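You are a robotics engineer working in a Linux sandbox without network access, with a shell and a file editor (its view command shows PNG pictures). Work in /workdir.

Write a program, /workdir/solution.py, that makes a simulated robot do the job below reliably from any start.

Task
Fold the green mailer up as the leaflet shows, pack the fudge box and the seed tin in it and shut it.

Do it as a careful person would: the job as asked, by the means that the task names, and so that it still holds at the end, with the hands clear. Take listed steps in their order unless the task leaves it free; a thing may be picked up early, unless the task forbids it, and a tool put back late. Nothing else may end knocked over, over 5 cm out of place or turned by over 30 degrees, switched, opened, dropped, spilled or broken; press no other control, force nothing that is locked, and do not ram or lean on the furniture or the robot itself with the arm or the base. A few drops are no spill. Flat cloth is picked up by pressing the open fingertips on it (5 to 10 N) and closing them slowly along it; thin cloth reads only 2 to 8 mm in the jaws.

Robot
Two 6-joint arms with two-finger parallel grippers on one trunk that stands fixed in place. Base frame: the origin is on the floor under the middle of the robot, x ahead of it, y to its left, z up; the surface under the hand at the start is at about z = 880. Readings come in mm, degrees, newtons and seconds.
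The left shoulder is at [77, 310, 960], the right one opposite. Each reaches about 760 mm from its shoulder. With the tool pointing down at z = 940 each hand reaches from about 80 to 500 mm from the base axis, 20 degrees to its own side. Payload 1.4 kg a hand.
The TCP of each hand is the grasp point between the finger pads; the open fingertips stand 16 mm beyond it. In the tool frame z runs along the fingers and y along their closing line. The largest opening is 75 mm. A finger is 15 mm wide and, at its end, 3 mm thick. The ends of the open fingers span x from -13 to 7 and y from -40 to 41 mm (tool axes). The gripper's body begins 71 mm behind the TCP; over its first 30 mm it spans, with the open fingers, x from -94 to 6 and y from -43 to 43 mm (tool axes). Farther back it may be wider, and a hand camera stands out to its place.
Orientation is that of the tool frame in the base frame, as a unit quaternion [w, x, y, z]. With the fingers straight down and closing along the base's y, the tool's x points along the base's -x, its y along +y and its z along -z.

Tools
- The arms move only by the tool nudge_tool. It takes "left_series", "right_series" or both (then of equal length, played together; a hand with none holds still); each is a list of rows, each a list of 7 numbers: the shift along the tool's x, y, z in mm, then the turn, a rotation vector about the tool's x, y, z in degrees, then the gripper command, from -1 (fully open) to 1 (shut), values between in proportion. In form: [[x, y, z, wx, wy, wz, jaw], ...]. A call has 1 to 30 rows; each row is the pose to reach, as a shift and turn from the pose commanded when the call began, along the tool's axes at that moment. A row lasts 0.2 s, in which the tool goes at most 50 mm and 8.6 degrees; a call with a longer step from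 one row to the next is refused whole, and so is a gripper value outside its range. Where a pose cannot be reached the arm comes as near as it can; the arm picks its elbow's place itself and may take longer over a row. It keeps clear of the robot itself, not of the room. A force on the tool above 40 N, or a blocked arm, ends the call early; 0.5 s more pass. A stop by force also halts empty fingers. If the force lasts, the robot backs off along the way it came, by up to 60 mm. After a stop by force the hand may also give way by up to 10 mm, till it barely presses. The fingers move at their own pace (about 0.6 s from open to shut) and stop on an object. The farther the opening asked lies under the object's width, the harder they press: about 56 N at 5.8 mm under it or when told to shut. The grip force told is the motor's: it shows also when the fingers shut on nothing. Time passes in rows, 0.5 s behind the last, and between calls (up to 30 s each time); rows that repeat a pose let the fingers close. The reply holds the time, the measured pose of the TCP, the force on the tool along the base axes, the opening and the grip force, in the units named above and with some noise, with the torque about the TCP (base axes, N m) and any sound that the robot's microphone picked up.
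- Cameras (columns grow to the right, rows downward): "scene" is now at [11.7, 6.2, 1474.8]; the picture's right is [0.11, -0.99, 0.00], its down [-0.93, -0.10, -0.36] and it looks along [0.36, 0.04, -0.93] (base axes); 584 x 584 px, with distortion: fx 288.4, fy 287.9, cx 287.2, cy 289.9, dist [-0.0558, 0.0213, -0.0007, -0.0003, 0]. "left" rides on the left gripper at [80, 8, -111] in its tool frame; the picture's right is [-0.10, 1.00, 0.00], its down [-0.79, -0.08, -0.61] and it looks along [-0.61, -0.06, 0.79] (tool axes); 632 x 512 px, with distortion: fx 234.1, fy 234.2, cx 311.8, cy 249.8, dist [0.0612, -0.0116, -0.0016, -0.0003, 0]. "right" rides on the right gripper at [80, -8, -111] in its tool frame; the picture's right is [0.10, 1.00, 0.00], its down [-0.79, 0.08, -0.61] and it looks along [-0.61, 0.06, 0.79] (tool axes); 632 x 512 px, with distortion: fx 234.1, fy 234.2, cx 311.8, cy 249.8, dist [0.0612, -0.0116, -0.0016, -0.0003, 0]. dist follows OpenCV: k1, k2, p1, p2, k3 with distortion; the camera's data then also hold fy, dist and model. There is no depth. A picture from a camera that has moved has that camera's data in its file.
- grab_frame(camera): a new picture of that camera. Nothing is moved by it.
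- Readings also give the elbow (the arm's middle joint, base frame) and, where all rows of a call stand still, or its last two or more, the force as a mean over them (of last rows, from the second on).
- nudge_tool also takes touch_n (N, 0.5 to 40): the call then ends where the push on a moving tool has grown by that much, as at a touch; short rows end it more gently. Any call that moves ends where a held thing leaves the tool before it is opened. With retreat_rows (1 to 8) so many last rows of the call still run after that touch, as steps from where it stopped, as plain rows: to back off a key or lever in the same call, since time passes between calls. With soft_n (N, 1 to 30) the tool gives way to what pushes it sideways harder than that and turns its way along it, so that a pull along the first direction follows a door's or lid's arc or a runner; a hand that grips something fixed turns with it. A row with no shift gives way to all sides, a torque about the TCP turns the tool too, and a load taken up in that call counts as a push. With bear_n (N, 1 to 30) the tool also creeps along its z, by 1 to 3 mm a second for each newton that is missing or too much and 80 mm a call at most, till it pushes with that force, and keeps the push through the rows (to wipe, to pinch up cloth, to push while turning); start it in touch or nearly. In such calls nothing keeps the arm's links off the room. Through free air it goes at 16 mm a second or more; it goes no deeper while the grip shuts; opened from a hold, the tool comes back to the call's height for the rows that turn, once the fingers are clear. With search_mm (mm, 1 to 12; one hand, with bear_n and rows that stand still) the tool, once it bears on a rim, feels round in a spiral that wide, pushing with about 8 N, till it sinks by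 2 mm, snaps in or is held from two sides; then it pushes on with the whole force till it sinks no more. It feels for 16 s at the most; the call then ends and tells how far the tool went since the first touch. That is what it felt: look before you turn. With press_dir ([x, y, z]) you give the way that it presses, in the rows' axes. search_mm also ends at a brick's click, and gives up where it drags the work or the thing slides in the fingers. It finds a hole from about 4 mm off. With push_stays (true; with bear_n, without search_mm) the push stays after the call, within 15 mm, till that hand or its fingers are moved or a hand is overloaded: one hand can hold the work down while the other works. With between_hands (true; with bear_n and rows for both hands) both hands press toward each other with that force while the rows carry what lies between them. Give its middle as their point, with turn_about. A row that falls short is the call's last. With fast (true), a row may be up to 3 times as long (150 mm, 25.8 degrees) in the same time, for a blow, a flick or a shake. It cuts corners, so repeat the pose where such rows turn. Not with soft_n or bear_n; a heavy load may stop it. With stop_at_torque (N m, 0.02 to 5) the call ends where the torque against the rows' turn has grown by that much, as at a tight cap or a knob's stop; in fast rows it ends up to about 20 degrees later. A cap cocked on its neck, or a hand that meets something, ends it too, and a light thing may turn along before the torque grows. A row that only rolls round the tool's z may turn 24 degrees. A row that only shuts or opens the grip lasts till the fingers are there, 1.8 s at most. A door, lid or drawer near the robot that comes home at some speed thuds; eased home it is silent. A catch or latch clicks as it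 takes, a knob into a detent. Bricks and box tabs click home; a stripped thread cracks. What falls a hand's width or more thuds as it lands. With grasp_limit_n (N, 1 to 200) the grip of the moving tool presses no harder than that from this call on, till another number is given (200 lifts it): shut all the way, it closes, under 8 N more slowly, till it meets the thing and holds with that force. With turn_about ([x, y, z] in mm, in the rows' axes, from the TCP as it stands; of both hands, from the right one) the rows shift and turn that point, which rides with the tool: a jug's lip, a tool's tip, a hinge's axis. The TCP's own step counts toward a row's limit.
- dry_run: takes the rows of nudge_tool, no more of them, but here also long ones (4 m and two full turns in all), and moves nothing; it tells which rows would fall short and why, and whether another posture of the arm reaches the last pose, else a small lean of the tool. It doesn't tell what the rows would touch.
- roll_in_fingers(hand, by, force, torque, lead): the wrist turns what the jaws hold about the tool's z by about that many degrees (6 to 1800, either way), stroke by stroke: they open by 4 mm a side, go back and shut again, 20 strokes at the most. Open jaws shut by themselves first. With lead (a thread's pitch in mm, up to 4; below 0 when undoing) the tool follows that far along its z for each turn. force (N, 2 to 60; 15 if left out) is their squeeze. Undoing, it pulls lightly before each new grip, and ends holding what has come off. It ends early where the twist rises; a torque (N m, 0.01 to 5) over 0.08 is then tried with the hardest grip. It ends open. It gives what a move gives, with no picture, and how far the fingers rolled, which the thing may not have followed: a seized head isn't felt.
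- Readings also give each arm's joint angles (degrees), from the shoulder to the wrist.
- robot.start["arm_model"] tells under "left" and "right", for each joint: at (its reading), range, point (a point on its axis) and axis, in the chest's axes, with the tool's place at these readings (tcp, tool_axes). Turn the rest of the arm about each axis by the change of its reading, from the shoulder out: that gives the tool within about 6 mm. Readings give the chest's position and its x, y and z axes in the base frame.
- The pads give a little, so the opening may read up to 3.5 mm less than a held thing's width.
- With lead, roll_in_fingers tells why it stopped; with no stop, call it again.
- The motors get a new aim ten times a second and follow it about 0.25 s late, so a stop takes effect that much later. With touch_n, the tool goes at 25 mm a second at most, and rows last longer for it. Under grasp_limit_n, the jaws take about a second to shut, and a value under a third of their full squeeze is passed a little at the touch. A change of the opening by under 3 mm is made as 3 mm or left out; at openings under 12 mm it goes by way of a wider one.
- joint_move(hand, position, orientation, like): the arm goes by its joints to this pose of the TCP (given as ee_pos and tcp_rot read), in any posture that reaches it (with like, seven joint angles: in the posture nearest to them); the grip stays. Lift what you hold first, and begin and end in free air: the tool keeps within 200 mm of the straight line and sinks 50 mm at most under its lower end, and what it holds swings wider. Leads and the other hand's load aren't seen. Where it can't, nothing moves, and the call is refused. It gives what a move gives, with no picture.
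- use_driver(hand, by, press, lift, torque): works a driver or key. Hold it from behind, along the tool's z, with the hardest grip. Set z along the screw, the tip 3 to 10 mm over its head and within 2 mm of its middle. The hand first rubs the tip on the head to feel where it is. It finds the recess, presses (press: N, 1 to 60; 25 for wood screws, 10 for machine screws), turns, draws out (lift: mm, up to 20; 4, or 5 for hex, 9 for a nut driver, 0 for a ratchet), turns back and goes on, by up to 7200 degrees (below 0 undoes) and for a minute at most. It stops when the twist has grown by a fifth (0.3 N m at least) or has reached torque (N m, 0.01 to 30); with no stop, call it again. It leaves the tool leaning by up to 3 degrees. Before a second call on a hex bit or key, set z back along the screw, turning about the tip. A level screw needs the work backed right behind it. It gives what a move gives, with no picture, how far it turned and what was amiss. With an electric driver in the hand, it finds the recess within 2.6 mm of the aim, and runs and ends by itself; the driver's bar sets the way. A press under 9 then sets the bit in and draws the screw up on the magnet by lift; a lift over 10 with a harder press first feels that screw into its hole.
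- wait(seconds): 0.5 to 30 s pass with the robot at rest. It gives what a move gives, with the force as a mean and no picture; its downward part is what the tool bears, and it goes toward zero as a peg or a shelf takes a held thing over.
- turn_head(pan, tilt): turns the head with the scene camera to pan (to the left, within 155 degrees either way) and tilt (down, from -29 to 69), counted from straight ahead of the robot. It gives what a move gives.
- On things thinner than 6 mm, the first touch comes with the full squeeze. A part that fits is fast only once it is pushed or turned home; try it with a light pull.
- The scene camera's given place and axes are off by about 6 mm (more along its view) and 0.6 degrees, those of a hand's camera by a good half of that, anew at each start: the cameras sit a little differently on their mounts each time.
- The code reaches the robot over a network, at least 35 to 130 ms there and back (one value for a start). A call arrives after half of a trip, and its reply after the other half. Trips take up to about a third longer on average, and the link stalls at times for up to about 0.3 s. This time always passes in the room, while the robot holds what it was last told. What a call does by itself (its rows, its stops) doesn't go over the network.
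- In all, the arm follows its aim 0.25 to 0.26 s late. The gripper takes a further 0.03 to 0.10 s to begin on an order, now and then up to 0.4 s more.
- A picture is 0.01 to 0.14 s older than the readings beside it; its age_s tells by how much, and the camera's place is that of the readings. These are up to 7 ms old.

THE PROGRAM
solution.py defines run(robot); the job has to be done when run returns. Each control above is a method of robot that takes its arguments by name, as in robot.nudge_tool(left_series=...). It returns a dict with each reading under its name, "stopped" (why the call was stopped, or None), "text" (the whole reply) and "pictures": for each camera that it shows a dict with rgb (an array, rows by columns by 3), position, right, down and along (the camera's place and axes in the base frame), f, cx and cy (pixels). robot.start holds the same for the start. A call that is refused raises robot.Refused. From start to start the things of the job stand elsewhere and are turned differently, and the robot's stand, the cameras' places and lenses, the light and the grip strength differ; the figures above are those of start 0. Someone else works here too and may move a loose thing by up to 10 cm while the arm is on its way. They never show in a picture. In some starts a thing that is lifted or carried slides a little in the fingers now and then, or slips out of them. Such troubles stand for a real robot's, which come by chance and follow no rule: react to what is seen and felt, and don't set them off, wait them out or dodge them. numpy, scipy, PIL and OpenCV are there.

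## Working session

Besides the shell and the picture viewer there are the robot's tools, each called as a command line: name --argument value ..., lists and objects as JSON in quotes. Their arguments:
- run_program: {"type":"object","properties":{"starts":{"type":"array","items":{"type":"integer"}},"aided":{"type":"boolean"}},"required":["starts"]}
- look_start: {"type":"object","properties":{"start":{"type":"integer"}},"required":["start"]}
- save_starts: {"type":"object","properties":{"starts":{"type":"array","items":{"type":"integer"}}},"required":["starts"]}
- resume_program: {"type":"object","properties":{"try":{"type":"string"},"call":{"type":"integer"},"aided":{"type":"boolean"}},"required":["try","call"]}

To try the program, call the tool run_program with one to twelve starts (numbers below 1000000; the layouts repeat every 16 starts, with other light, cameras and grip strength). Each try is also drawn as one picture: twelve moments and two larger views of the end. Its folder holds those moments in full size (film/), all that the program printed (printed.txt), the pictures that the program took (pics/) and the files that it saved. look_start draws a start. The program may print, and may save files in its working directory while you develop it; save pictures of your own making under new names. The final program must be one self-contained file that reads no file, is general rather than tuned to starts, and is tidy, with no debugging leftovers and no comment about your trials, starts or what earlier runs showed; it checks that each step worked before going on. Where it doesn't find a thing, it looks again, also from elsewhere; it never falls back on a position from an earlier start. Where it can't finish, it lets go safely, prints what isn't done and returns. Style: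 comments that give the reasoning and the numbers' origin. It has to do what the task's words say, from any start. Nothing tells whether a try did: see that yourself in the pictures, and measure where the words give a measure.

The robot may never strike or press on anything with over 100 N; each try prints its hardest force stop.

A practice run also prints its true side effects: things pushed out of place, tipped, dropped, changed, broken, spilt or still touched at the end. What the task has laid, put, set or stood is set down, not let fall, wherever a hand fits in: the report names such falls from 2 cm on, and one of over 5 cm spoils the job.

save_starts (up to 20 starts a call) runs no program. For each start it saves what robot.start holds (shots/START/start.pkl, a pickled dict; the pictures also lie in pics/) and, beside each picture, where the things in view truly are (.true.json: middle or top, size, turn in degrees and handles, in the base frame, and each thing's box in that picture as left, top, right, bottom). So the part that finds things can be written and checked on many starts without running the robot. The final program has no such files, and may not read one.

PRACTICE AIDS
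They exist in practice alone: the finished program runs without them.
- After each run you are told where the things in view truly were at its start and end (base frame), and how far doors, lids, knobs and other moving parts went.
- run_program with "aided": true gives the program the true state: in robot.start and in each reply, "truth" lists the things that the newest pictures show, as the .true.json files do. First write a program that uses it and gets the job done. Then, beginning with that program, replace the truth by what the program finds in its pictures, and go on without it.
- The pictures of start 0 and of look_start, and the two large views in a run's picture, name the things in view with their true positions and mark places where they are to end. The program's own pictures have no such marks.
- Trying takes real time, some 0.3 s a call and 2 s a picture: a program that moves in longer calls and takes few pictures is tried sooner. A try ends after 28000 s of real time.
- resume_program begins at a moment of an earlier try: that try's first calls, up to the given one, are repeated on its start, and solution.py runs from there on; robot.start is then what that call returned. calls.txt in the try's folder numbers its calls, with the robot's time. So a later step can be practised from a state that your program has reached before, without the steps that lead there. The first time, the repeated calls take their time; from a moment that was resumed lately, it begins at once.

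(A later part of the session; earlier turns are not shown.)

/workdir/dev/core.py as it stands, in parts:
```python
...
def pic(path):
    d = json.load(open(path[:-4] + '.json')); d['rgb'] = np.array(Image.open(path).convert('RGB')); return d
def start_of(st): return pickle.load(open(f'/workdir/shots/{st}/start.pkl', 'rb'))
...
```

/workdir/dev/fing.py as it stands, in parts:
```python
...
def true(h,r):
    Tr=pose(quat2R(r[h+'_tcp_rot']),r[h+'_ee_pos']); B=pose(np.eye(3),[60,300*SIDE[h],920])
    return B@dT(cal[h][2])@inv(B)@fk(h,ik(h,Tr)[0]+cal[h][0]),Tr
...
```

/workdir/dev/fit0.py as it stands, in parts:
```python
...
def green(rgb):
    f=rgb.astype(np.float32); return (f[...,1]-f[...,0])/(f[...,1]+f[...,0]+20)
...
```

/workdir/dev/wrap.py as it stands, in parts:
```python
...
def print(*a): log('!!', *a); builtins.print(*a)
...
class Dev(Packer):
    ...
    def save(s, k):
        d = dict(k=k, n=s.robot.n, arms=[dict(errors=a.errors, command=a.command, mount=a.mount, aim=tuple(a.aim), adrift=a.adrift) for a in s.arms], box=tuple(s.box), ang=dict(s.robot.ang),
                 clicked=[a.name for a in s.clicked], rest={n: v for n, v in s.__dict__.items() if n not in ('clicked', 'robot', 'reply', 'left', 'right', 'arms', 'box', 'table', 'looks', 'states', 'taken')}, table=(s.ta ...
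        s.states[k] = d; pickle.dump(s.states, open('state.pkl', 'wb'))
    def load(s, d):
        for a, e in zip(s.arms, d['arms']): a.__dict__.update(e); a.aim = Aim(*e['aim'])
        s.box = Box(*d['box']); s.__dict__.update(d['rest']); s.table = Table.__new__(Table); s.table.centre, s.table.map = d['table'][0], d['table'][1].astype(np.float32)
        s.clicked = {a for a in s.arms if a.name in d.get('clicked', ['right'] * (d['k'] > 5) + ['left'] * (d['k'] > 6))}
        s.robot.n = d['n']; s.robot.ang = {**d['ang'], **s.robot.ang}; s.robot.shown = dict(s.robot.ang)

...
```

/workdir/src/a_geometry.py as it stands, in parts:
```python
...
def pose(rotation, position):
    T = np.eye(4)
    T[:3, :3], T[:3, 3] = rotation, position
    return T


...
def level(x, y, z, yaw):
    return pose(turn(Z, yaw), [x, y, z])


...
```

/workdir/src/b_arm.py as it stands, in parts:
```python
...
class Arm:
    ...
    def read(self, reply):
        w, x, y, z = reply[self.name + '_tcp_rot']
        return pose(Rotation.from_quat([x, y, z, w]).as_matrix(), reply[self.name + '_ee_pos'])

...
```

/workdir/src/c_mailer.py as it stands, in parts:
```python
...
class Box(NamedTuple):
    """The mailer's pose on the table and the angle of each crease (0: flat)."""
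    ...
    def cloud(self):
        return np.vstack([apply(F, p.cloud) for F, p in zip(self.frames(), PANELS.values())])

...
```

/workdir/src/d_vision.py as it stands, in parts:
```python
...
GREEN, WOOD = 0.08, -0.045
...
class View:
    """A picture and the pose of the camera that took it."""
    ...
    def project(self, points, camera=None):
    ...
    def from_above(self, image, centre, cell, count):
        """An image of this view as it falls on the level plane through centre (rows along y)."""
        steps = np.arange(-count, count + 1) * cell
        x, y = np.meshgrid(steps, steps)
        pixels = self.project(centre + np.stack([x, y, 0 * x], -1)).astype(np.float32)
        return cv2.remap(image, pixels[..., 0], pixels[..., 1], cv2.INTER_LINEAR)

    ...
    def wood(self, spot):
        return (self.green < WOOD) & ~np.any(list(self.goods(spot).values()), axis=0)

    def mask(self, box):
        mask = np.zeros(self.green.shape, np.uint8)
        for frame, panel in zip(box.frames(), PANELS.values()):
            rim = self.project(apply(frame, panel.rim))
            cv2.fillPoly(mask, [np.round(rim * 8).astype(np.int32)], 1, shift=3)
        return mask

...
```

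```bash
cd /workdir/dev; export OMP_NUM_THREADS=1 OPENBLAS_NUM_THREADS=1; cp old/final_079.py ../solution.py; ./sm 081 150 | grep -v '^==' | grep -v '^ *look' | head -40; for s in 65 68 112; do echo "#### $s"; ./L 081_start$s 8 8 170 | head -24; done
```

```text
#### 081_start112
!! pack the seed tin: the seed tin is not in the hand
#### 081_start113
#### 081_start114
#### 081_start115
!! raise the front wall: the blank lay too near and had to be slid out first
#### 081_start116
#### 081_start117
!! lift the lid: there is no room on the table
!! lift the lid: there is no room on the table
!! lift the lid: there is no room on the table
!! lift the lid: there is no room on the table
!! lift the lid: there is no room on the table
!! lift the lid: there is no room on the table
!! lift the lid: there is no room on the table
FAILED <run_path>.Trouble: it did not work in seven goes ['step:1886', 'step:996']
#### 081_start118
#### 081_start119
#### 081_start125
#### 081_start126
#### 081_start65
   >> stopped in row 3 (right hand): the held thing left the tool
!! pack the seed tin: the seed tin is not in the hand
#### 081_start68
!! pack the seed tin: the seed tin is not in the hand
#### 65
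== 8 pack the seed tin from call 257 t=392
[262 398] pack:1606 r[330 -18 14] d[0 1 -1] F[0 0 1] w74.8
[263 400] pack:1608 r[330 -18 14] d[0 0 -1] F[1 -1 2] w51.7/15
[264 402] pack:1612 r[330 -17 48] d[0 0 0] F[0 -1 -1] w43.2
   >> stopped in row 3 (right hand): the held thing left the tool
!! pack the seed tin: the seed tin is not in the hand
[265 403] pack:1612 l[-161 -38 204] d[1 0 0] F[-1 2 1] w75.1 r[331 -17 48] d[0 0 0] F[-2 0 -1] w31.3
[266 404]  l[-161 -39 204] d[1 1 0] F[-1 2 0] w75.1 r[330 -17 48] d[0 0 0] F[0 0 -1] w19.0
[267 405] release:911 l[-176 -44 266] d[2 1 1] F[2 -2 -2] w75.1
[268 407] release:911 r[304 -29 104] d[0 0 2] F[0 0 -2] w38.1
   look 275 stand_back moved[ 1.2 -0.  -0.2] err[ 0.6 -0.6  0.5] LFE=79/90 LBE=79/90 LWT=68/80 RFE=83/90 RBE=83/90 RIW=103/98
[280 419] pack:1606 r[331 -14 14] d[-1 0 -1] F[0 0 1] w75.1
[281 421] pack:1608 r[332 -14 13] d[-1 0 0] F[0 -1 0] w51.7/14
[282 422] pack:1612 r[332 -15 46] d[-1 1 2] F[1 1 -3] w51.7/14
   look 286 pack moved[ 0.3 -0.2  0. ] err[ 0.9 -0.8  0.6] LFE=79/90 LBE=79/90 LWT=68/80 RFE=83/90 RBE=83/90 RIW=105/98
[287 428] set_down:1583<pack r[39 5 8] d[-1 1 -1] F[1 1 0] w51.7/14
[288 430] set_down:1584<pack r[38 5 8] d[0 1 -1] F[3 -3 2] w62.6
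[289 431] set_down:1585<pack r[38 -5 77] d[0 1 2] F[0 1 -3] w62.6
   look 294 stand_back moved[-0.6  0.2  0. ] err[ 0.2 -0.6  0.6] LFE=78/90 LBE=79/90 LWT=66/80 RFE=83/90 RBE=83/90 RIW=104/98
#### 68
== 8 pack the seed tin from call 256 t=393
[261 401] pack:1606 r[499 106 23] d[1 -1 -10] F[1 -5 17] w74.9
!! pack the seed tin: the seed tin is not in the hand
[262 407] pack:1608 r[499 106 14] d[1 -1 -1] F[1 3 0] w0.0/5
[263 407]  l[-163 -36 203] d[0 -1 1] F[1 -3 -2] w74.9 r[499 106 13] d[2 0 0] F[0 2 1] w0.0/5
[264 409] release:911 l[-163 -35 208] d[0 -2 1] F[0 1 -2] w74.9
[265 411] release:911 r[505 80 70] d[0 -3 1] F[2 5 -2] w38.2
   look 270 stand_back moved[-1.3 -0.   0.1] err[1.7 1.7 0. ] LFE=79/90 LBE=80/90 LWT=70/80 RFE=84/90 RBE=82/90 RWT=76/81 RIW=113/98
[277 422] pack:1606 r[449 106 15] d[0 1 -2] F[0 -2 2] w74.9
[278 425] pack:1608 r[449 107 14] d[1 1 -1] F[2 1 2] w51.5/16
[279 426] pack:1612 r[449 107 46] d[1 1 2] F[0 0 -3] w51.5/16
   look 283 pack moved[-0.9  1.3  0.1] err[0.8 3.  0.1] LFE=79/90 LBE=80/90 LWT=70/80 RFE=83/90 RBE=83/90 RWT=75/81 RIW=114/98
[284 433] set_down:1583<pack r[38 3 8] d[0 3 -1] F[0 0 2] w51.5/16
[285 434] set_down:1584<pack r[38 4 8] d[0 2 -1] F[0 0 1] w62.6
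[286 435] set_down:1585<pack r[37 -4 77] d[1 1 3] F[1 1 -2] w62.6
   look 291 stand_back moved[ 1.4 -0.7 -0.2] err[ 2.2  2.2 -0. ] LFE=78/90 LBE=79/90 LWT=67/80 RFE=83/90 RBE=83/90 RWT=73/81 RIW=114/98
#### 112
== 8 pack the seed tin from call 248 t=399
[253 408] pack:1606 r[347 147 28] d[2 1 -15] F[6 2 17] w74.4
!! pack the seed tin: the seed tin is not in the hand
[254 414] pack:1608 r[347 146 15] d[2 2 -2] F[-1 -6 2] w0.0/24
[255 414]  l[-161 -39 203] d[1 1 1] F[0 -1 0] w75.1 r[347 147 15] d[2 2 -2] F[-1 -5 2] w0.0/24
[256 416] release:911 l[-193 -51 258] d[1 0 1] F[2 -2 -2] w75.1
[257 418] release:911 r[348 148 17] d[1 0 1] F[-1 -5 0] w38.1
   look 262 stand_back moved[-0.7 -0.3 -0.1] err[-0.3  0.3  0.4] LFE=80/90 LBE=81/90 LWT=75/81 RFE=82/90 RBE=82/90 RWT=87/82 RIW=103/98
[269 430] pack:1606 r[295 101 14] d[1 0 -1] F[1 0 2] w75.1
[270 433] pack:1608 r[296 101 13] d[1 0 0] F[0 -1 2] w51.4/16
[271 434] pack:1612 r[296 100 45] d[0 1 3] F[1 0 -3] w51.4/16
   look 275 pack moved[1.4 0.2 0.2] err[1.1 0.4 0.5] LFE=80/90 LBE=81/90 LWT=75/81 RFE=83/90 RBE=83/90 RWT=87/82
[276 441] set_down:1583<pack r[39 6 8] d[-1 0 -1] F[1 -1 0] w51.4/16
[277 442] set_down:1584<pack r[39 6 8] d[-1 0 -1] F[1 -1 1] w62.5
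[278 443] set_down:1585<pack r[39 -4 77] d[-1 1 2] F[-2 2 -2] w62.5
   look 283 stand_back moved[-0.8 -0.1 -0.1] err[0.3 0.3 0.4] LFE=79/90 LBE=80/90 LWT=75/81 RFE=83/90 RBE=83/90
```

```bash
cd /workdir/dev; export OMP_NUM_THREADS=1 OPENBLAS_NUM_THREADS=1; ./L 081_start117 0 1 170 | head -60; cat > t1.py <<'E'
exec(open('core.py').read())
import sys
d=pickle.load(open('/workdir/runs/081_start117/state.pkl','rb'))[1]
m=d['table'][1]; c=d['table'][0]; b=Box(*d['box'])
im=np.stack([m*4]*3,-1).astype(np.uint8)
cl=b.cloud(); ij=((cl-c)[:,1::-1]/4+180).round().astype(int); im[ij[:,0],ij[:,1]]=(0,160,0)
im=np.ascontiguousarray(im.transpose(1,0,2)[::-1,::-1]); im=cv2.resize(im,None,fx=2,fy=2,interpolation=cv2.INTER_NEAREST)
f=sorted(glob.glob('/workdir/runs/081_start117/pics/*scene.png'))[2]; print(f)
v=View(pic(f)); top=v.from_above(v.rgb,c,2,361)[:722,:722].astype(np.uint8).transpose(1,0,2)[::-1,::-1]
Image.fromarray(np.hstack([im,top])).save('/tmp/v.png')
E
python3 t1.py
```

```text
CAL [0.3, -0.3, 0.4, 2.6, -0.1, -1.7, -0.1, -0.1, -0.2, 2.1, 0.1, -0.6, -0.4, -0.2, 0.1] [0.1, -0.2, 0.4, -0.1, -0.1, 0.9, 0.1, 0.1, 0.2, 0.9, 2.6, -3.7, -0.2, -0.3, -0.1
== 0 raise the front wall from call 28 t=37
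   look 32 approach moved[-0.3 -0.3  0. ] err[ 0.6 -1.3  0.5]
[38 52] push_blank:1128<raise_front r[206 -78 2] d[-1 1 0] F[1 -1 1] w0.0/42
[39 55] push_blank:1131<raise_front r[203 -18 4] d[2 -5 -2] F[1 -3 2] w0.0/42 M[330 136 742]-71
[40 56] push_blank:1132<raise_front r[206 -34 46] d[-1 -1 1] F[0 0 -2] w0.0/42
   look 43 push_blank moved[ 5.4 19.3  7.5] err[-0.1 -1.2  0. ]
   look 48 approach moved[-0.5 -0.2  0.1] err[-0.6 -1.4  0.1]
[49 64] raise_front:1262 l[37 83 1] d[8 3 4] F[0 1 27] w0.0/41
[55 70] raise_front:1265 r[85 -99 6] d[-2 10 1] F[3 -5 6] w75.1
[56 71] raise_front:1267 l[38 80 1] d[7 6 5] F[-3 3 26] w0.0/42 r[86 -89 8] d[-3 -4 -2] F[2 -4 2] w75.1
[57 72] raise_front:1279 r[86 -90 8] d[-3 -4 -3] F[3 -5 7] w75.1
[58 73] raise_front:1279 r[86 -90 8] d[-3 -4 -4] F[3 -6 12] w75.1
[59 77] raise_front:1281 r[86 -55 122] d[-3 -4 -1] F[1 -8 1] w72.5/4 M[340 140 778]-71/33 FR=7 ROW=3 BA=33 LOW=3
[60 80] raise_front:1283 r[84 -91 11] d[-1 2 -1] F[1 -5 2] w75.1 M[330 136 746]-71/4 FR=1 ROW=1 BA=4 LOW=1
[61 81] raise_front:1285 r[85 -88 12] d[-2 -6 -1] F[-1 -5 -3] w75.1
[62 83] raise_front:1287 l[31 63 7] d[6 2 4] F[-4 1 26] w45.9 M[331 136 746]-71/4
[63 84] raise_front:1288 l[28 58 4] d[9 7 6] F[-3 2 26] w45.9 M[331 136 741]-71 FR=11 BA=7
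[64 86] raise_front:1292 r[86 -70 48] d[-3 -13 -2] F[1 -7 -2] w68.5/2 M[331 136 741]-70 FR=48
[65 89] raise_front:1294 l[29 60 2] d[9 4 5] F[-2 0 26] w46.2 r[89 -10 45] d[-5 -3 -1] F[2 -4 11] w28.9 FR=140 RFE=-10 LFE=-10 BA=4
[66 90] raise_front:1300 r[89 -8 41] d[-5 -2 -1] F[3 -6 15] w28.9 FR=145 RFE=-21 LFE=-21
[67 91] raise_front:1300 r[85 -6 39] d[-1 -1 -2] F[3 -8 13] w28.9 FR=148 RFE=-30 LFE=-30
[68 92] raise_front:1300 r[85 -5 35] d[-1 0 -2] F[2 -7 16] w28.9 FR=152 RFE=-45 LFE=-45
[69 95] raise_front:1301 r[85 -4 34] d[0 -1 -1] F[1 -5 10] w28.5 FR=154 RFE=-56 LFE=-56
[70 97] raise_front:1302 r[85 -70 99] d[-1 -2 1] F[-1 4 -1] w28.9 FR=88 RFE=-28
[71 98] raise_front:1304 l[35 65 56] d[2 -1 2] F[2 4 -1] w46.2 M[329 139 750]-71/7 BA=7
   look 76 stand_back moved[-3.8 -1.1  0.3] err[-1.2 -2.5  0.4] TILT=8/0 FR=88/88 BA=8/7 LFE=-28/-28 RFE=-27/-28
== 1 lift the lid from call 76 t=105
!! lift the lid: there is no room on the table
[77 108]  l[-190 26 167] d[1 2 2] F[-1 0 -2] w75.1 r[203 -36 174] d[-1 -1 1] F[0 1 -1] w74.7
[78 110] release:911 l[-189 26 172] d[0 1 2] F[-1 0 -2] w75.1
[79 112] release:911 r[251 -54 210] d[-1 0 1] F[-1 0 -1] w74.7
   look 84 stand_back moved[ 0.  0. -0.] err[-1.2 -2.5  0.4] TILT=8/0
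!! lift the lid: there is no room on the table
[85 117]  l[-192 27 169] d[-1 0 0] F[2 -1 1] w75.1 r[198 -38 176] d[0 0 -2] F[0 -1 2] w74.7
[86 118] release:911 l[-192 27 173] d[-1 0 1] F[0 1 -2] w75.1
[87 120] release:911 r[247 -55 210] d[-1 0 1] F[-1 0 -3] w74.7
   look 92 stand_back moved[-0.2 -0.1 -0. ] err[-1.4 -2.5  0.4] TILT=8/0
!! lift the lid: there is no room on the table
[93 126]  l[-192 27 170] d[0 0 -1] F[-1 1 2] w75.1 r[197 -38 176] d[1 1 -2] F[0 0 1] w74.7
[94 127] release:911 l[-192 27 173] d[0 0 1] F[0 -1 -3] w75.1
[95 129] release:911 r[247 -54 209] d[-1 0 2] F[0 0 -2] w74.7
   look 100 stand_back moved[ 0.  -0.1 -0. ] err[-1.3 -2.6  0.4] TILT=8/0
!! lift the lid: there is no room on the table
[101 133]  l[-192 27 170] d[0 0 -1] F[1 -1 1] w75.1 r[198 -39 175] d[0 1 -1] F[0 -2 1] w74.7
[102 135] release:911 l[-192 27 173] d[-1 0 2] F[0 1 -2] w75.1
[103 137] release:911 r[247 -55 210] d[-1 0 1] F[-1 -1 -2] w74.7
   look 108 stand_back moved[0.1 0.1 0. ] err[-1.3 -2.6  0.4] TILT=8/0
!! lift the lid: there is no room on the table
[109 142]  l[-192 26 170] d[-1 0 -1] F[1 0 1] w75.1 r[198 -39 175] d[0 1 -1] F[1 0 1] w74.7
[110 143] release:911 l[-192 26 172] d[0 0 2] F[0 1 -2] w75.1
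[111 145] release:911 r[247 -54 210] d[-1 -1 2] F[0 0 -3] w74.7
   look 116 stand_back moved[-0.   0.1 -0. ] err[-1.3 -2.4  0.4] TILT=8/0
!! lift the lid: there is no room on the table
[117 149]  l[-193 27 170] d[0 0 -1] F[2 -1 1] w75.1 r[197 -39 176] d[1 1 -2] F[0 -1 2] w74.7
[118 151] release:911 l[-192 27 172] d[0 0 2] F[0 0 -1] w75.1
[119 152] release:911 r[247 -55 210] d[-1 0 1] F[-1 0 -3] w74.7
   look 124 stand_back moved[ 0.1 -0.2 -0. ] err[-1.1 -2.6  0.3] TILT=8/0
!! lift the lid: there is no room on the table
[125 158]  l[-192 27 170] d[0 0 -1] F[0 -1 1] w75.1 r[197 -38 176] d[0 0 -1] F[0 -1 2] w74.7
/workdir/runs/081_start117/pics/033_scene.png
```

View /tmp/v.png

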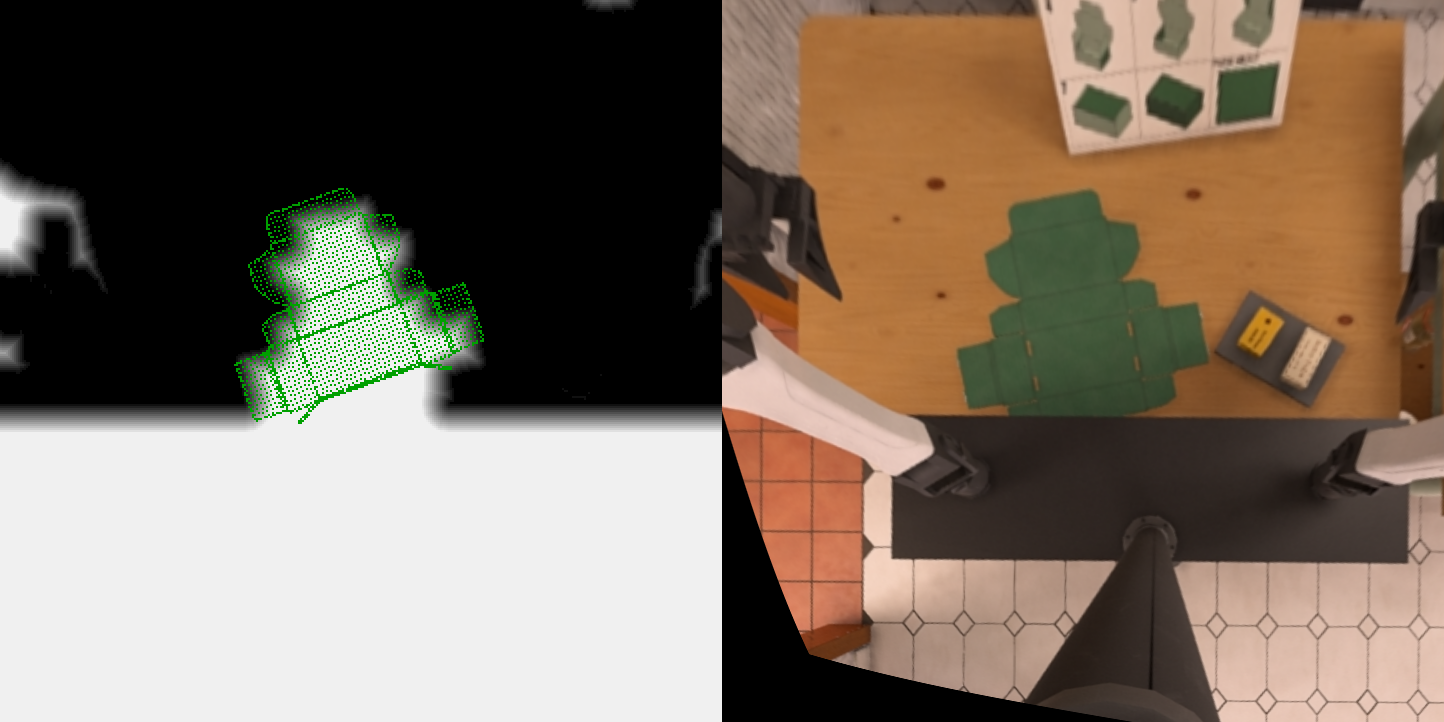

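```bash
cd /workdir/dev; export OMP_NUM_THREADS=1 OPENBLAS_NUM_THREADS=1; cat > t1.py <<'E'
exec(open('core.py').read())
fs=sorted(glob.glob('/workdir/runs/081_start117/pics/*scene.png')); print([os.path.basename(f) for f in fs[:5]])
v=View(pic(fs[2])); spot=np.array([310,138,740.])
a=v.from_above(v.rgb,spot,8,30); g=v.from_above(v.green,spot,8,30)
print('ref',np.median(a[g<WOOD],axis=0),'share',(g<WOOD).mean(), np.percentile(g[g<WOOD],[5,25,50,75,95])*100)
for s in (68,112):
    L=pickle.load(open(f'/workdir/runs/081_start{s}/looks.pkl','rb'))
    last=None
    for l in L:
        t=l['things']['seed tin']
        if t and (t['centre'],t['yaw'])!=last: last=(t['centre'],t['yaw']); print(s,l['n'],last)
    print([os.path.basename(f) for f in sorted(glob.glob(f'/workdir/runs/081_start{s}/pics/2[4-7]*.png'))])
E
python3 t1.py
```

```text
['000_scene.png', '006_scene.png', '033_scene.png', '036_scene.png', '048_scene.png']
ref [49.  40.  36.2] share 0.4485353399623757 [-20.1 -19.1  -8.8  -8.1  -7.5]
68 33 ([543.0, -386.0, 758.0], 17.0)
68 270 ([537.0, -335.0, 758.0], 15.0)
68 283 ([375.0, 60.0, 854.0], 8.0)
68 291 ([376.0, 60.0, 752.0], 8.0)
68 305 ([369.0, 1.0, 752.0], 1.0)
68 322 ([371.0, 5.0, 752.0], -1.0)
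68 345 ([378.0, 11.0, 752.0], -4.0)
68 364 ([375.0, 11.0, 752.0], -5.0)
['245_scene.png', '246_left.png', '247_right.png', '248_scene.png', '251_scene.png', '252_left.png', '253_right.png', '259_scene.png', '260_left.png', '261_right.png', '263_right.png', '269_scene.png', '270_left.png', '271_right.png', '277_scene.png', '278_left.png', '279_right.png']
112 33 ([565.0, -226.0, 758.0], 87.0)
112 262 ([511.0, -181.0, 758.0], 58.0)
112 275 ([384.0, 64.0, 851.0], 7.0)
112 283 ([384.0, 63.0, 752.0], 7.0)
112 297 ([376.0, 5.0, 752.0], 0.0)
112 314 ([379.0, 8.0, 753.0], -1.0)
112 337 ([384.0, 15.0, 752.0], -3.0)
112 356 ([380.0, 16.0, 752.0], -4.0)
['240_right.png', '241_scene.png', '244_scene.png', '245_left.png', '246_right.png', '252_scene.png', '253_left.png', '254_right.png', '256_right.png', '262_scene.png', '263_left.png', '264_right.png', '270_scene.png', '271_left.png', '272_right.png', '273_scene.png', '274_scene.png', '276_right.png']
```

```bash
cd /workdir/dev; export OMP_NUM_THREADS=1 OPENBLAS_NUM_THREADS=1; grep -n '^\[2[56][0-9] ' ../runs/081_start68/log.txt | cut -c1-140 | sed -n 1,14p; python3 - <<'E'
from PIL import Image
a=[('68','248_scene'),('68','251_scene'),('68','263_right'),('112','241_scene'),('112','244_scene'),('112','256_right')]
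import glob,os
for s in ('68','112'): print([os.path.basename(f) for f in sorted(glob.glob(f'/workdir/runs/081_start{s}/pics/2[3-6]*.png'))])
E
sed -n 245,262p ../runs/081_start68/calls.txt | cut -c1-150
```

```text
193:[250 388] set_down:1585<pack r[-35 -3 76] d[1 0 3] F[2 -1 -2] w63.0
194:[251 389] travel:895<watch l[-161 -35 203] d[0 0 1] F[-1 -1 1] w74.9
195:[252 393] travel:895<watch r[201 0 174] d[0 1 1] F[-1 0 -1] w74.9
198:[258 397] travel:895<pack r[508 70 94] d[0 1 -2] F[-2 -6 0] w74.9
199:[260 399] travel:895<pack r[499 106 58] d[1 0 0] F[3 4 0] w74.9
200:[261 401] pack:1606<counted r[499 106 23] d[1 -1 -10] F[1 -5 17] w74.9
202:[262 407] pack:1608<counted r[499 106 14] d[1 -1 -1] F[1 3 0] w0.0/5
203:[263 407]  l[-163 -36 203] d[0 -1 1] F[1 -3 -2] w74.9 r[499 106 13] d[2 0 0] F[0 2 1] w0.0/5
204:[264 409] release:911 l[-163 -35 208] d[0 -2 1] F[0 1 -2] w74.9
205:[265 411] release:911 r[505 80 70] d[0 -3 1] F[2 5 -2] w38.2
206:[266 412] travel:895<watch l[-160 -37 204] d[0 0 0] F[-2 2 1] w74.9
207:[267 414] travel:895<watch r[200 5 173] d[1 -2 1] F[1 4 0] w74.9
['231_scene.png', '232_left.png', '233_right.png', '245_scene.png', '246_left.png', '247_right.png', '248_scene.png', '251_scene.png', '252_left.png', '253_right.png', '259_scene.png', '260_left.png', '261_right.png', '263_right.png', '269_scene.png']
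['238_scene.png', '239_left.png', '240_right.png', '241_scene.png', '244_scene.png', '245_left.png', '246_right.png', '252_scene.png', '253_left.png', '254_right.png', '256_right.png', '262_scene.png', '263_left.png', '264_right.png']
245 382.7 s grab_frame
246 382.8 s grab_frame
247 382.9 s grab_frame
248 385.3 s nudge_tool
249 386.5 s nudge_tool
250 387.7 s nudge_tool
251 388.9 s nudge_tool
252 393.2 s nudge_tool
253 393.3 s grab_frame
254 393.4 s grab_frame
255 393.5 s grab_frame
256 394.0 s grab_frame
257 394.2 s grab_frame
258 397.4 s nudge_tool
259 397.5 s grab_frame
260 399.4 s nudge_tool
261 401.0 s nudge_tool
262 406.6 s nudge_tool
```

```bash
cd /workdir/dev; for s in 68 112; do ls ../runs/081_start$s/pics/*.png | xargs -n1 basename | sed 's/.png//' | tr '\n' ' ' | grep -o '2[5-9][0-9]_.*3[2][0-9]_' | cut -c1-620; echo; done; grep -n 'grab_frame' ../runs/081_start68/calls.txt | wc -l; ls ../runs/081_start68/pics/*.png | wc -l
```

```text
251_scene 252_left 253_right 259_scene 260_left 261_right 263_right 269_scene 270_left 271_right 277_scene 278_left 279_right 280_scene 281_scene 283_right 292_scene 293_left 294_right 295_scene 297_right 299_right 305_scene 306_left 307_right 313_scene 314_left 315_right 316_scene 319_scene 320_left 321_right 327_scene 328_left 329_

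252_scene 253_left 254_right 256_right 262_scene 263_left 264_right 270_scene 271_left 272_right 273_scene 274_scene 276_right 285_scene 286_left 287_right 288_scene 290_right 292_right 298_scene 299_left 300_right 306_scene 307_left 308_right 309_scene 312_scene 313_left 314_right 320_scene 321_left 322_right 324_scene 325_left 326_right 329_

138
141
```

```bash
cd /workdir/dev; python3 - <<'E'
from PIL import Image
a=['68/pics/283_right','68/pics/297_right','112/pics/276_right','112/pics/290_right']
im=Image.new('RGB',(632*2,512*2))
for k,f in enumerate(a): im.paste(Image.open(f'/workdir/runs/081_start{f}.png'),(632*(k%2),512*(k//2)))
im.save('/tmp/v.png')
E
```

```text
(no output)
```

View /tmp/v.png

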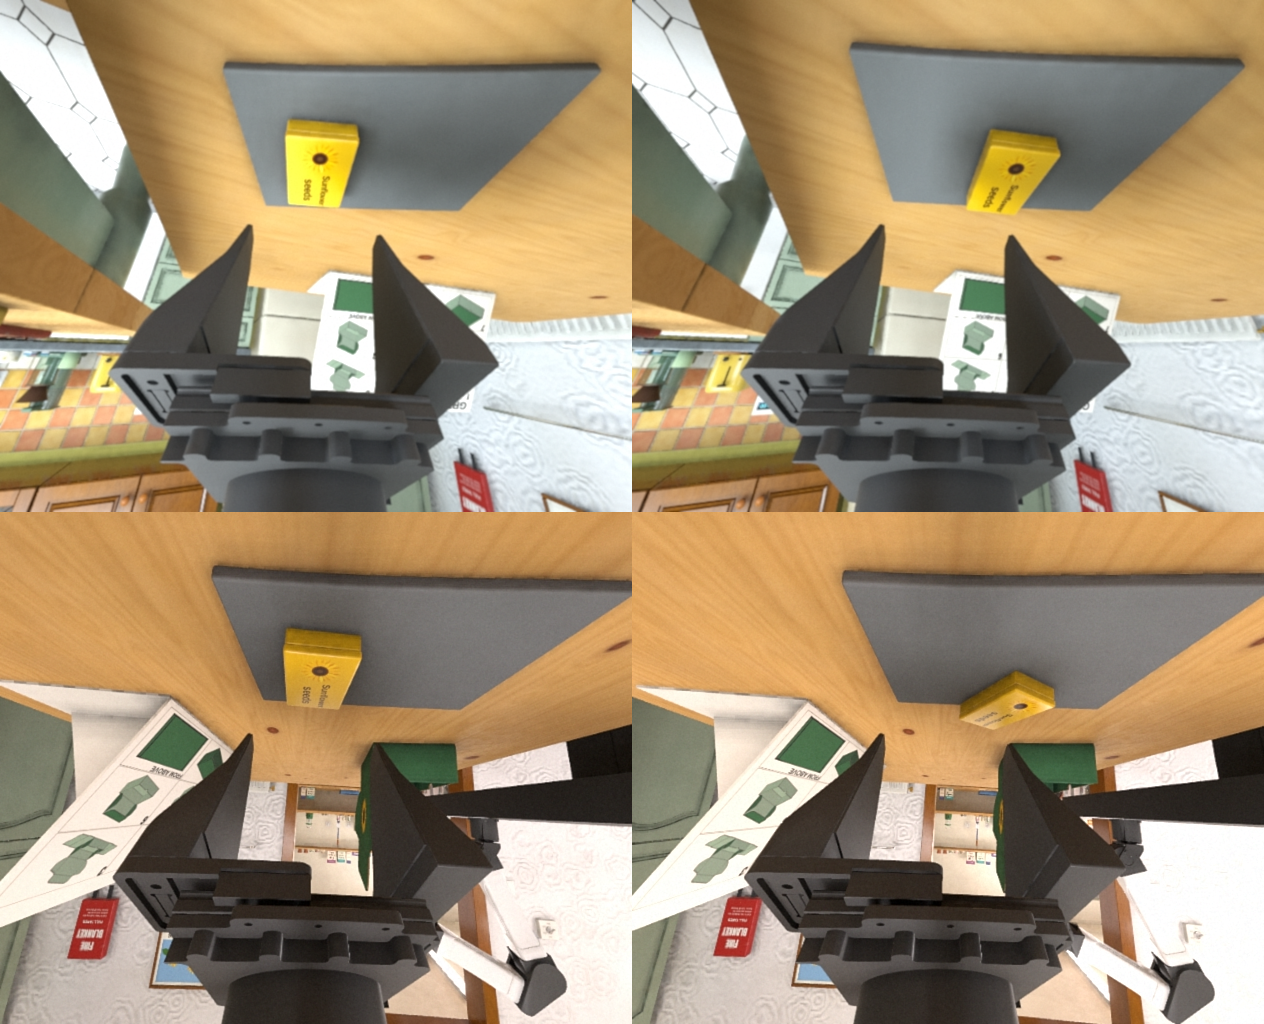

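save_starts --starts '[200,201,202,203,204,205,206,207,208,209,210,211,212,213,214,215,216,217,218,219]'

```text
shots/200: start.pkl, pics/000_scene.true.json, pics/000_right.true.json, pics/000_left.true.json
shots/201: start.pkl, pics/000_scene.true.json, pics/000_right.true.json, pics/000_left.true.json
shots/202: start.pkl, pics/000_scene.true.json, pics/000_right.true.json, pics/000_left.true.json
shots/203: start.pkl, pics/000_scene.true.json, pics/000_right.true.json, pics/000_left.true.json
shots/204: start.pkl, pics/000_scene.true.json, pics/000_right.true.json, pics/000_left.true.json
shots/205: start.pkl, pics/000_scene.true.json, pics/000_right.true.json, pics/000_left.true.json
shots/206: start.pkl, pics/000_scene.true.json, pics/000_right.true.json, pics/000_left.true.json
shots/207: start.pkl, pics/000_scene.true.json, pics/000_right.true.json, pics/000_left.true.json
shots/208: start.pkl, pics/000_scene.true.json, pics/000_right.true.json, pics/000_left.true.json
shots/209: start.pkl, pics/000_scene.true.json, pics/000_right.true.json, pics/000_left.true.json
shots/210: start.pkl, pics/000_scene.true.json, pics/000_right.true.json, pics/000_left.true.json
shots/211: start.pkl, pics/000_scene.true.json, pics/000_right.true.json, pics/000_left.true.json
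shots/212: start.pkl, pics/000_scene.true.json, pics/000_right.true.json, pics/000_left.true.json
shots/213: start.pkl, pics/000_scene.true.json, pics/000_right.true.json, pics/000_left.true.json
shots/214: start.pkl, pics/000_scene.true.json, pics/000_right.true.json, pics/000_left.true.json
shots/215: start.pkl, pics/000_scene.true.json, pics/000_right.true.json, pics/000_left.true.json
shots/216: start.pkl, pics/000_scene.true.json, pics/000_right.true.json, pics/000_left.true.json
shots/217: start.pkl, pics/000_scene.true.json, pics/000_right.true.json, pics/000_left.true.json
shots/218: start.pkl, pics/000_scene.true.json, pics/000_right.true.json, pics/000_left.true.json
shots/219: start.pkl, pics/000_scene.true.json, pics/000_right.true.json, pics/000_left.true.json
```

save_starts --starts '[220,221,222,223,224,225,226,227,228,229,230,231,232,233,234,235,236,237,238,239]'

```text
shots/220: start.pkl, pics/000_scene.true.json, pics/000_right.true.json, pics/000_left.true.json
shots/221: start.pkl, pics/000_scene.true.json, pics/000_right.true.json, pics/000_left.true.json
shots/222: start.pkl, pics/000_scene.true.json, pics/000_right.true.json, pics/000_left.true.json
shots/223: start.pkl, pics/000_scene.true.json, pics/000_right.true.json, pics/000_left.true.json
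shots/224: start.pkl, pics/000_scene.true.json, pics/000_right.true.json, pics/000_left.true.json
shots/225: start.pkl, pics/000_scene.true.json, pics/000_right.true.json, pics/000_left.true.json
shots/226: start.pkl, pics/000_scene.true.json, pics/000_right.true.json, pics/000_left.true.json
shots/227: start.pkl, pics/000_scene.true.json, pics/000_right.true.json, pics/000_left.true.json
shots/228: start.pkl, pics/000_scene.true.json, pics/000_right.true.json, pics/000_left.true.json
shots/229: start.pkl, pics/000_scene.true.json, pics/000_right.true.json, pics/000_left.true.json
shots/230: start.pkl, pics/000_scene.true.json, pics/000_right.true.json, pics/000_left.true.json
shots/231: start.pkl, pics/000_scene.true.json, pics/000_right.true.json, pics/000_left.true.json
shots/232: start.pkl, pics/000_scene.true.json, pics/000_right.true.json, pics/000_left.true.json
shots/233: start.pkl, pics/000_scene.true.json, pics/000_right.true.json, pics/000_left.true.json
shots/234: start.pkl, pics/000_scene.true.json, pics/000_right.true.json, pics/000_left.true.json
shots/235: start.pkl, pics/000_scene.true.json, pics/000_right.true.json, pics/000_left.true.json
shots/236: start.pkl, pics/000_scene.true.json, pics/000_right.true.json, pics/000_left.true.json
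shots/237: start.pkl, pics/000_scene.true.json, pics/000_right.true.json, pics/000_left.true.json
shots/238: start.pkl, pics/000_scene.true.json, pics/000_right.true.json, pics/000_left.true.json
shots/239: start.pkl, pics/000_scene.true.json, pics/000_right.true.json, pics/000_left.true.json
```

save_starts --starts '[240,241,242,243,244,245,246,247,248,249,250,251,252,253,254,255,256,257,258,259]'

```text
shots/240: start.pkl, pics/000_scene.true.json, pics/000_right.true.json, pics/000_left.true.json
shots/241: start.pkl, pics/000_scene.true.json, pics/000_right.true.json, pics/000_left.true.json
shots/242: start.pkl, pics/000_scene.true.json, pics/000_right.true.json, pics/000_left.true.json
shots/243: start.pkl, pics/000_scene.true.json, pics/000_right.true.json, pics/000_left.true.json
shots/244: start.pkl, pics/000_scene.true.json, pics/000_right.true.json, pics/000_left.true.json
shots/245: start.pkl, pics/000_scene.true.json, pics/000_right.true.json, pics/000_left.true.json
shots/246: start.pkl, pics/000_scene.true.json, pics/000_right.true.json, pics/000_left.true.json
shots/247: start.pkl, pics/000_scene.true.json, pics/000_right.true.json, pics/000_left.true.json
shots/248: start.pkl, pics/000_scene.true.json, pics/000_right.true.json, pics/000_left.true.json
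shots/249: start.pkl, pics/000_scene.true.json, pics/000_right.true.json, pics/000_left.true.json
shots/250: start.pkl, pics/000_scene.true.json, pics/000_right.true.json, pics/000_left.true.json
shots/251: start.pkl, pics/000_scene.true.json, pics/000_right.true.json, pics/000_left.true.json
shots/252: start.pkl, pics/000_scene.true.json, pics/000_right.true.json, pics/000_left.true.json
shots/253: start.pkl, pics/000_scene.true.json, pics/000_right.true.json, pics/000_left.true.json
shots/254: start.pkl, pics/000_scene.true.json, pics/000_right.true.json, pics/000_left.true.json
shots/255: start.pkl, pics/000_scene.true.json, pics/000_right.true.json, pics/000_left.true.json
shots/256: start.pkl, pics/000_scene.true.json, pics/000_right.true.json, pics/000_left.true.json
shots/257: start.pkl, pics/000_scene.true.json, pics/000_right.true.json, pics/000_left.true.json
shots/258: start.pkl, pics/000_scene.true.json, pics/000_right.true.json, pics/000_left.true.json
shots/259: start.pkl, pics/000_scene.true.json, pics/000_right.true.json, pics/000_left.true.json
```

save_starts --starts '[260,261,262,263,264,265,266,267,268,269,270,271,272,273,274,275,276,277,278,279]'

```text
shots/260: start.pkl, pics/000_scene.true.json, pics/000_right.true.json, pics/000_left.true.json
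shots/261: start.pkl, pics/000_scene.true.json, pics/000_right.true.json, pics/000_left.true.json
shots/262: start.pkl, pics/000_scene.true.json, pics/000_right.true.json, pics/000_left.true.json
shots/263: start.pkl, pics/000_scene.true.json, pics/000_right.true.json, pics/000_left.true.json
shots/264: start.pkl, pics/000_scene.true.json, pics/000_right.true.json, pics/000_left.true.json
shots/265: start.pkl, pics/000_scene.true.json, pics/000_right.true.json, pics/000_left.true.json
shots/266: start.pkl, pics/000_scene.true.json, pics/000_right.true.json, pics/000_left.true.json
shots/267: start.pkl, pics/000_scene.true.json, pics/000_right.true.json, pics/000_left.true.json
shots/268: start.pkl, pics/000_scene.true.json, pics/000_right.true.json, pics/000_left.true.json
shots/269: start.pkl, pics/000_scene.true.json, pics/000_right.true.json, pics/000_left.true.json
shots/270: start.pkl, pics/000_scene.true.json, pics/000_right.true.json, pics/000_left.true.json
shots/271: start.pkl, pics/000_scene.true.json, pics/000_right.true.json, pics/000_left.true.json
shots/272: start.pkl, pics/000_scene.true.json, pics/000_right.true.json, pics/000_left.true.json
shots/273: start.pkl, pics/000_scene.true.json, pics/000_right.true.json, pics/000_left.true.json
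shots/274: start.pkl, pics/000_scene.true.json, pics/000_right.true.json, pics/000_left.true.json
shots/275: start.pkl, pics/000_scene.true.json, pics/000_right.true.json, pics/000_left.true.json
shots/276: start.pkl, pics/000_scene.true.json, pics/000_right.true.json, pics/000_left.true.json
shots/277: start.pkl, pics/000_scene.true.json, pics/000_right.true.json, pics/000_left.true.json
shots/278: start.pkl, pics/000_scene.true.json, pics/000_right.true.json, pics/000_left.true.json
shots/279: start.pkl, pics/000_scene.true.json, pics/000_right.true.json, pics/000_left.true.json
```

save_starts --starts '[280,281,282,283,284,285,286,287,288,289,290,291,292,293,294,295,296,297,298,117]'

```text
shots/280: start.pkl, pics/000_scene.true.json, pics/000_right.true.json, pics/000_left.true.json
shots/281: start.pkl, pics/000_scene.true.json, pics/000_right.true.json, pics/000_left.true.json
shots/282: start.pkl, pics/000_scene.true.json, pics/000_right.true.json, pics/000_left.true.json
shots/283: start.pkl, pics/000_scene.true.json, pics/000_right.true.json, pics/000_left.true.json
shots/284: start.pkl, pics/000_scene.true.json, pics/000_right.true.json, pics/000_left.true.json
shots/285: start.pkl, pics/000_scene.true.json, pics/000_right.true.json, pics/000_left.true.json
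shots/286: start.pkl, pics/000_scene.true.json, pics/000_right.true.json, pics/000_left.true.json
shots/287: start.pkl, pics/000_scene.true.json, pics/000_right.true.json, pics/000_left.true.json
shots/288: start.pkl, pics/000_scene.true.json, pics/000_right.true.json, pics/000_left.true.json
shots/289: start.pkl, pics/000_scene.true.json, pics/000_right.true.json, pics/000_left.true.json
shots/290: start.pkl, pics/000_scene.true.json, pics/000_right.true.json, pics/000_left.true.json
shots/291: start.pkl, pics/000_scene.true.json, pics/000_right.true.json, pics/000_left.true.json
shots/292: start.pkl, pics/000_scene.true.json, pics/000_right.true.json, pics/000_left.true.json
shots/293: start.pkl, pics/000_scene.true.json, pics/000_right.true.json, pics/000_left.true.json
shots/294: start.pkl, pics/000_scene.true.json, pics/000_right.true.json, pics/000_left.true.json
shots/295: start.pkl, pics/000_scene.true.json, pics/000_right.true.json, pics/000_left.true.json
shots/296: start.pkl, pics/000_scene.true.json, pics/000_right.true.json, pics/000_left.true.json
shots/297: start.pkl, pics/000_scene.true.json, pics/000_right.true.json, pics/000_left.true.json
shots/298: start.pkl, pics/000_scene.true.json, pics/000_right.true.json, pics/000_left.true.json
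shots/117: start.pkl, pics/000_scene.true.json, pics/000_right.true.json, pics/000_left.true.json
```

```bash
cd /workdir/dev; export OMP_NUM_THREADS=1 OPENBLAS_NUM_THREADS=1; cat > cast.py <<'E'
exec(open('core.py').read())
def things(st):
    tr = json.load(open(glob.glob(f'/workdir/shots/{st}/pics/*scene.true.json')[0])); tr = tr if isinstance(tr, list) else tr['things']; return {t['name']: t for t in tr}
rows=[]
for st in sorted(map(int,os.listdir('/workdir/shots'))):
    s=start_of(st); v=View(s['pictures']['scene']); m=things(st)['green mailer']; b=Box(level(*m['centre'][:2],740,m['yaw']),{})
    def at(img,P): c,r=v.project(np.array(P,float)).T; return np.array([map_coordinates(img[...,k],[r,c],order=0) for k in range(3)]).T if img.ndim==3 else map_coordinates(img,[r,c],order=0)
    P=[(x,y,893) for x in range(60,125,8) for y in range(-200,200,20)]
    plate=np.median(at(v.green,P)); prgb=np.median(at(v.rgb,P),0)
    g=v.green[cv2.erode(v.mask(b),np.ones((9,9)))>0]; card=np.percentile(g,[50,80])
    G=v.from_above(v.green,b.pose[:3,3]+[150,0,0],8,30); wood=np.percentile(G,[10,25])
    hs=[]
    for h in ('left','right'):
        w=View(s['pictures'][h]); hs.append(np.median(w.green[385:500,235:385])); hs.append(np.percentile(w.green[385:500,235:385],10))
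    rows.append([st,st%16,*(100*np.array([plate,*card,*wood,*hs])),*prgb])
R=np.array(rows); pickle.dump(R,open('cast.pkl','wb'))
print('st lay plate card50 card80 wood10 wood25 L L10 R R10 prgb')
print(np.percentile(R,[0,5,25,50,75,95,100],axis=0).round(0).astype(int))
o=np.argsort(R[:,2]); print(R[o[:10]].round(0).astype(int)); print(R[o[-6:]].round(0).astype(int))
E
python3 cast.py
```

```text
st lay plate card50 card80 wood10 wood25 L L10 R R10 prgb
[[  0   0  -8  -1  12 -20 -19  -7  -8  -5  -6  30  31  31]
 [  6   0  -2   8  17 -14 -14  -3  -4  -3  -5  36  36  37]
 [212   4  -1  18  19 -13 -11  -1  -2  -1  -2  42  43  43]
 [240   8   0  19  20 -12  -9   0  -1   0  -1  47  47  48]
 [269  11   1  20  21 -11  -4   1   0   1   0  52  52  53]
 [292  15   2  22  23  -9  -1   3   2   2   1  58  59  62]
 [298  15   3  23  23  -9   1   4   2   4   4  75  74  70]]
[[117   5  -8  10  12 -20 -19  -3  -4  -4  -5  43  34  31]
 [257   1  -4  15  16 -16  -7  -3  -4  -3  -4  57  52  49]
 [245   5  -3  16  17 -15 -14  -1  -2  -1  -2  42  40  38]
 [298  10  -3  17  18 -14 -11   0  -1   1   0  46  44  42]
 [273   1  -2  16  18 -14 -13  -2  -3  -1  -2  47  44  43]
 [220  12  -2  16  17 -15 -11   0  -1   0  -1  42  40  38]
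 [261   5  -2  16  17 -14 -14  -1  -2  -2  -2  45  42  42]
 [206  14  -2  17  18 -15 -14   1   0   0  -1  44  42  40]
 [253  13  -2  17  18 -14 -14  -3  -4  -1  -2  46  43  40]
 [205  13  -2  18  18 -14 -13  -1  -2  -2  -3  47  45  53]]
[[  6   6   3  22  23  -9  -9   2   1   1   0  54  58  63]
 [  4   4   3  22  23  -9  -9   1   1  -1  -2  55  60  63]
 [291   3   3  22  23  -9  -8   0  -1   0  -2  38  40  43]
 [225   1   3  22  23  -9  -6  -1  -2   1   0  44  48  49]
 [203  11   3  23  23  -9  -5   2   1   2   0  42  45  48]
 [279   7   3  22  23  -9   1   1   0   0  -2  34  37  38]]
```

```bash
cd /workdir/dev; export OMP_NUM_THREADS=1 OPENBLAS_NUM_THREADS=1; cat > cast2.py <<'E'
exec(open('core.py').read())
seen={}
for d in sorted(glob.glob('/workdir/runs/*_start*')):
    st=int(d.split('start')[1])
    if os.path.basename(d)>'048' and len(glob.glob(d+'/pics/0[0-3]*_left.png'))>=6 and os.path.exists(d+'/pics/000_left.png') and not glob.glob(d+'/pics/001*'): seen[st]=d
print(len(seen))
out={}
for st,d in seen.items():
    for h in ('left','right'):
        fs=sorted(glob.glob(d+f'/pics/*_{h}.png'))[:6]
        g0=np.median(np.array(Image.open(fs[0]).convert('RGB'))[385:500,235:385].reshape(-1,3),0)
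        m0=np.array(Image.open(fs[0]).convert('RGB'))[385:500,235:385].reshape(-1,3).mean(0)
        for f in fs[1:]:
            rgb=np.array(Image.open(f).convert('RGB')).astype(np.float32); own=rgb[385:500,235:385].reshape(-1,3).mean(0); r=[]
            for gain in (np.ones(3),m0.mean()/m0,own.mean()/own):
                c=(rgb*gain)[:230].reshape(-1,3); g=(c[:,1]-c[:,0])/(c[:,1]+c[:,0]+20)
                card=c[g>.07]; wood=c[(g<-.05)&(c[:,0]>1.4*c[:,2])]
                if len(card)<3000 or len(wood)<3000: break
                r+=[np.median(g[g>.07]),np.median(g[(g<-.05)&(c[:,0]>1.4*c[:,2])]),np.median((wood[:,0]-wood[:,2])/(wood[:,0]+wood[:,2]))]
            else: out[st,h,f]=r
R=np.array(list(out.values()))*100
print(len(R)); print('raw card wood RB | start-balanced | own-balanced'); print(np.percentile(R,[0,2,10,50,90,98,100],axis=0)); print(R.std(0))
E
python3 cast2.py
```

```text
78
780
raw card wood RB | start-balanced | own-balanced
[[ 14.  -16.6  25.3  17.7 -13.6  26.8  17.9 -13.4  20.5]
 [ 15.8 -14.8  28.3  18.2 -12.9  29.   18.6 -12.6  25.8]
 [ 17.6 -13.1  30.3  18.8 -12.2  31.1  19.4 -11.8  28.6]
 [ 19.5 -11.3  34.6  19.8 -11.   33.9  20.3 -10.4  32.6]
 [ 21.4  -9.6  38.6  20.6 -10.1  36.7  21.5  -8.8  35.9]
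 [ 22.5  -8.2  41.   20.9  -9.3  38.3  22.2  -7.7  37.7]
 [ 24.   -7.   44.4  21.5  -8.3  40.5  22.9  -6.9  39.8]]
[1.5 1.5 3.2 0.7 0.8 2.2 0.8 1.1 3. ]
```

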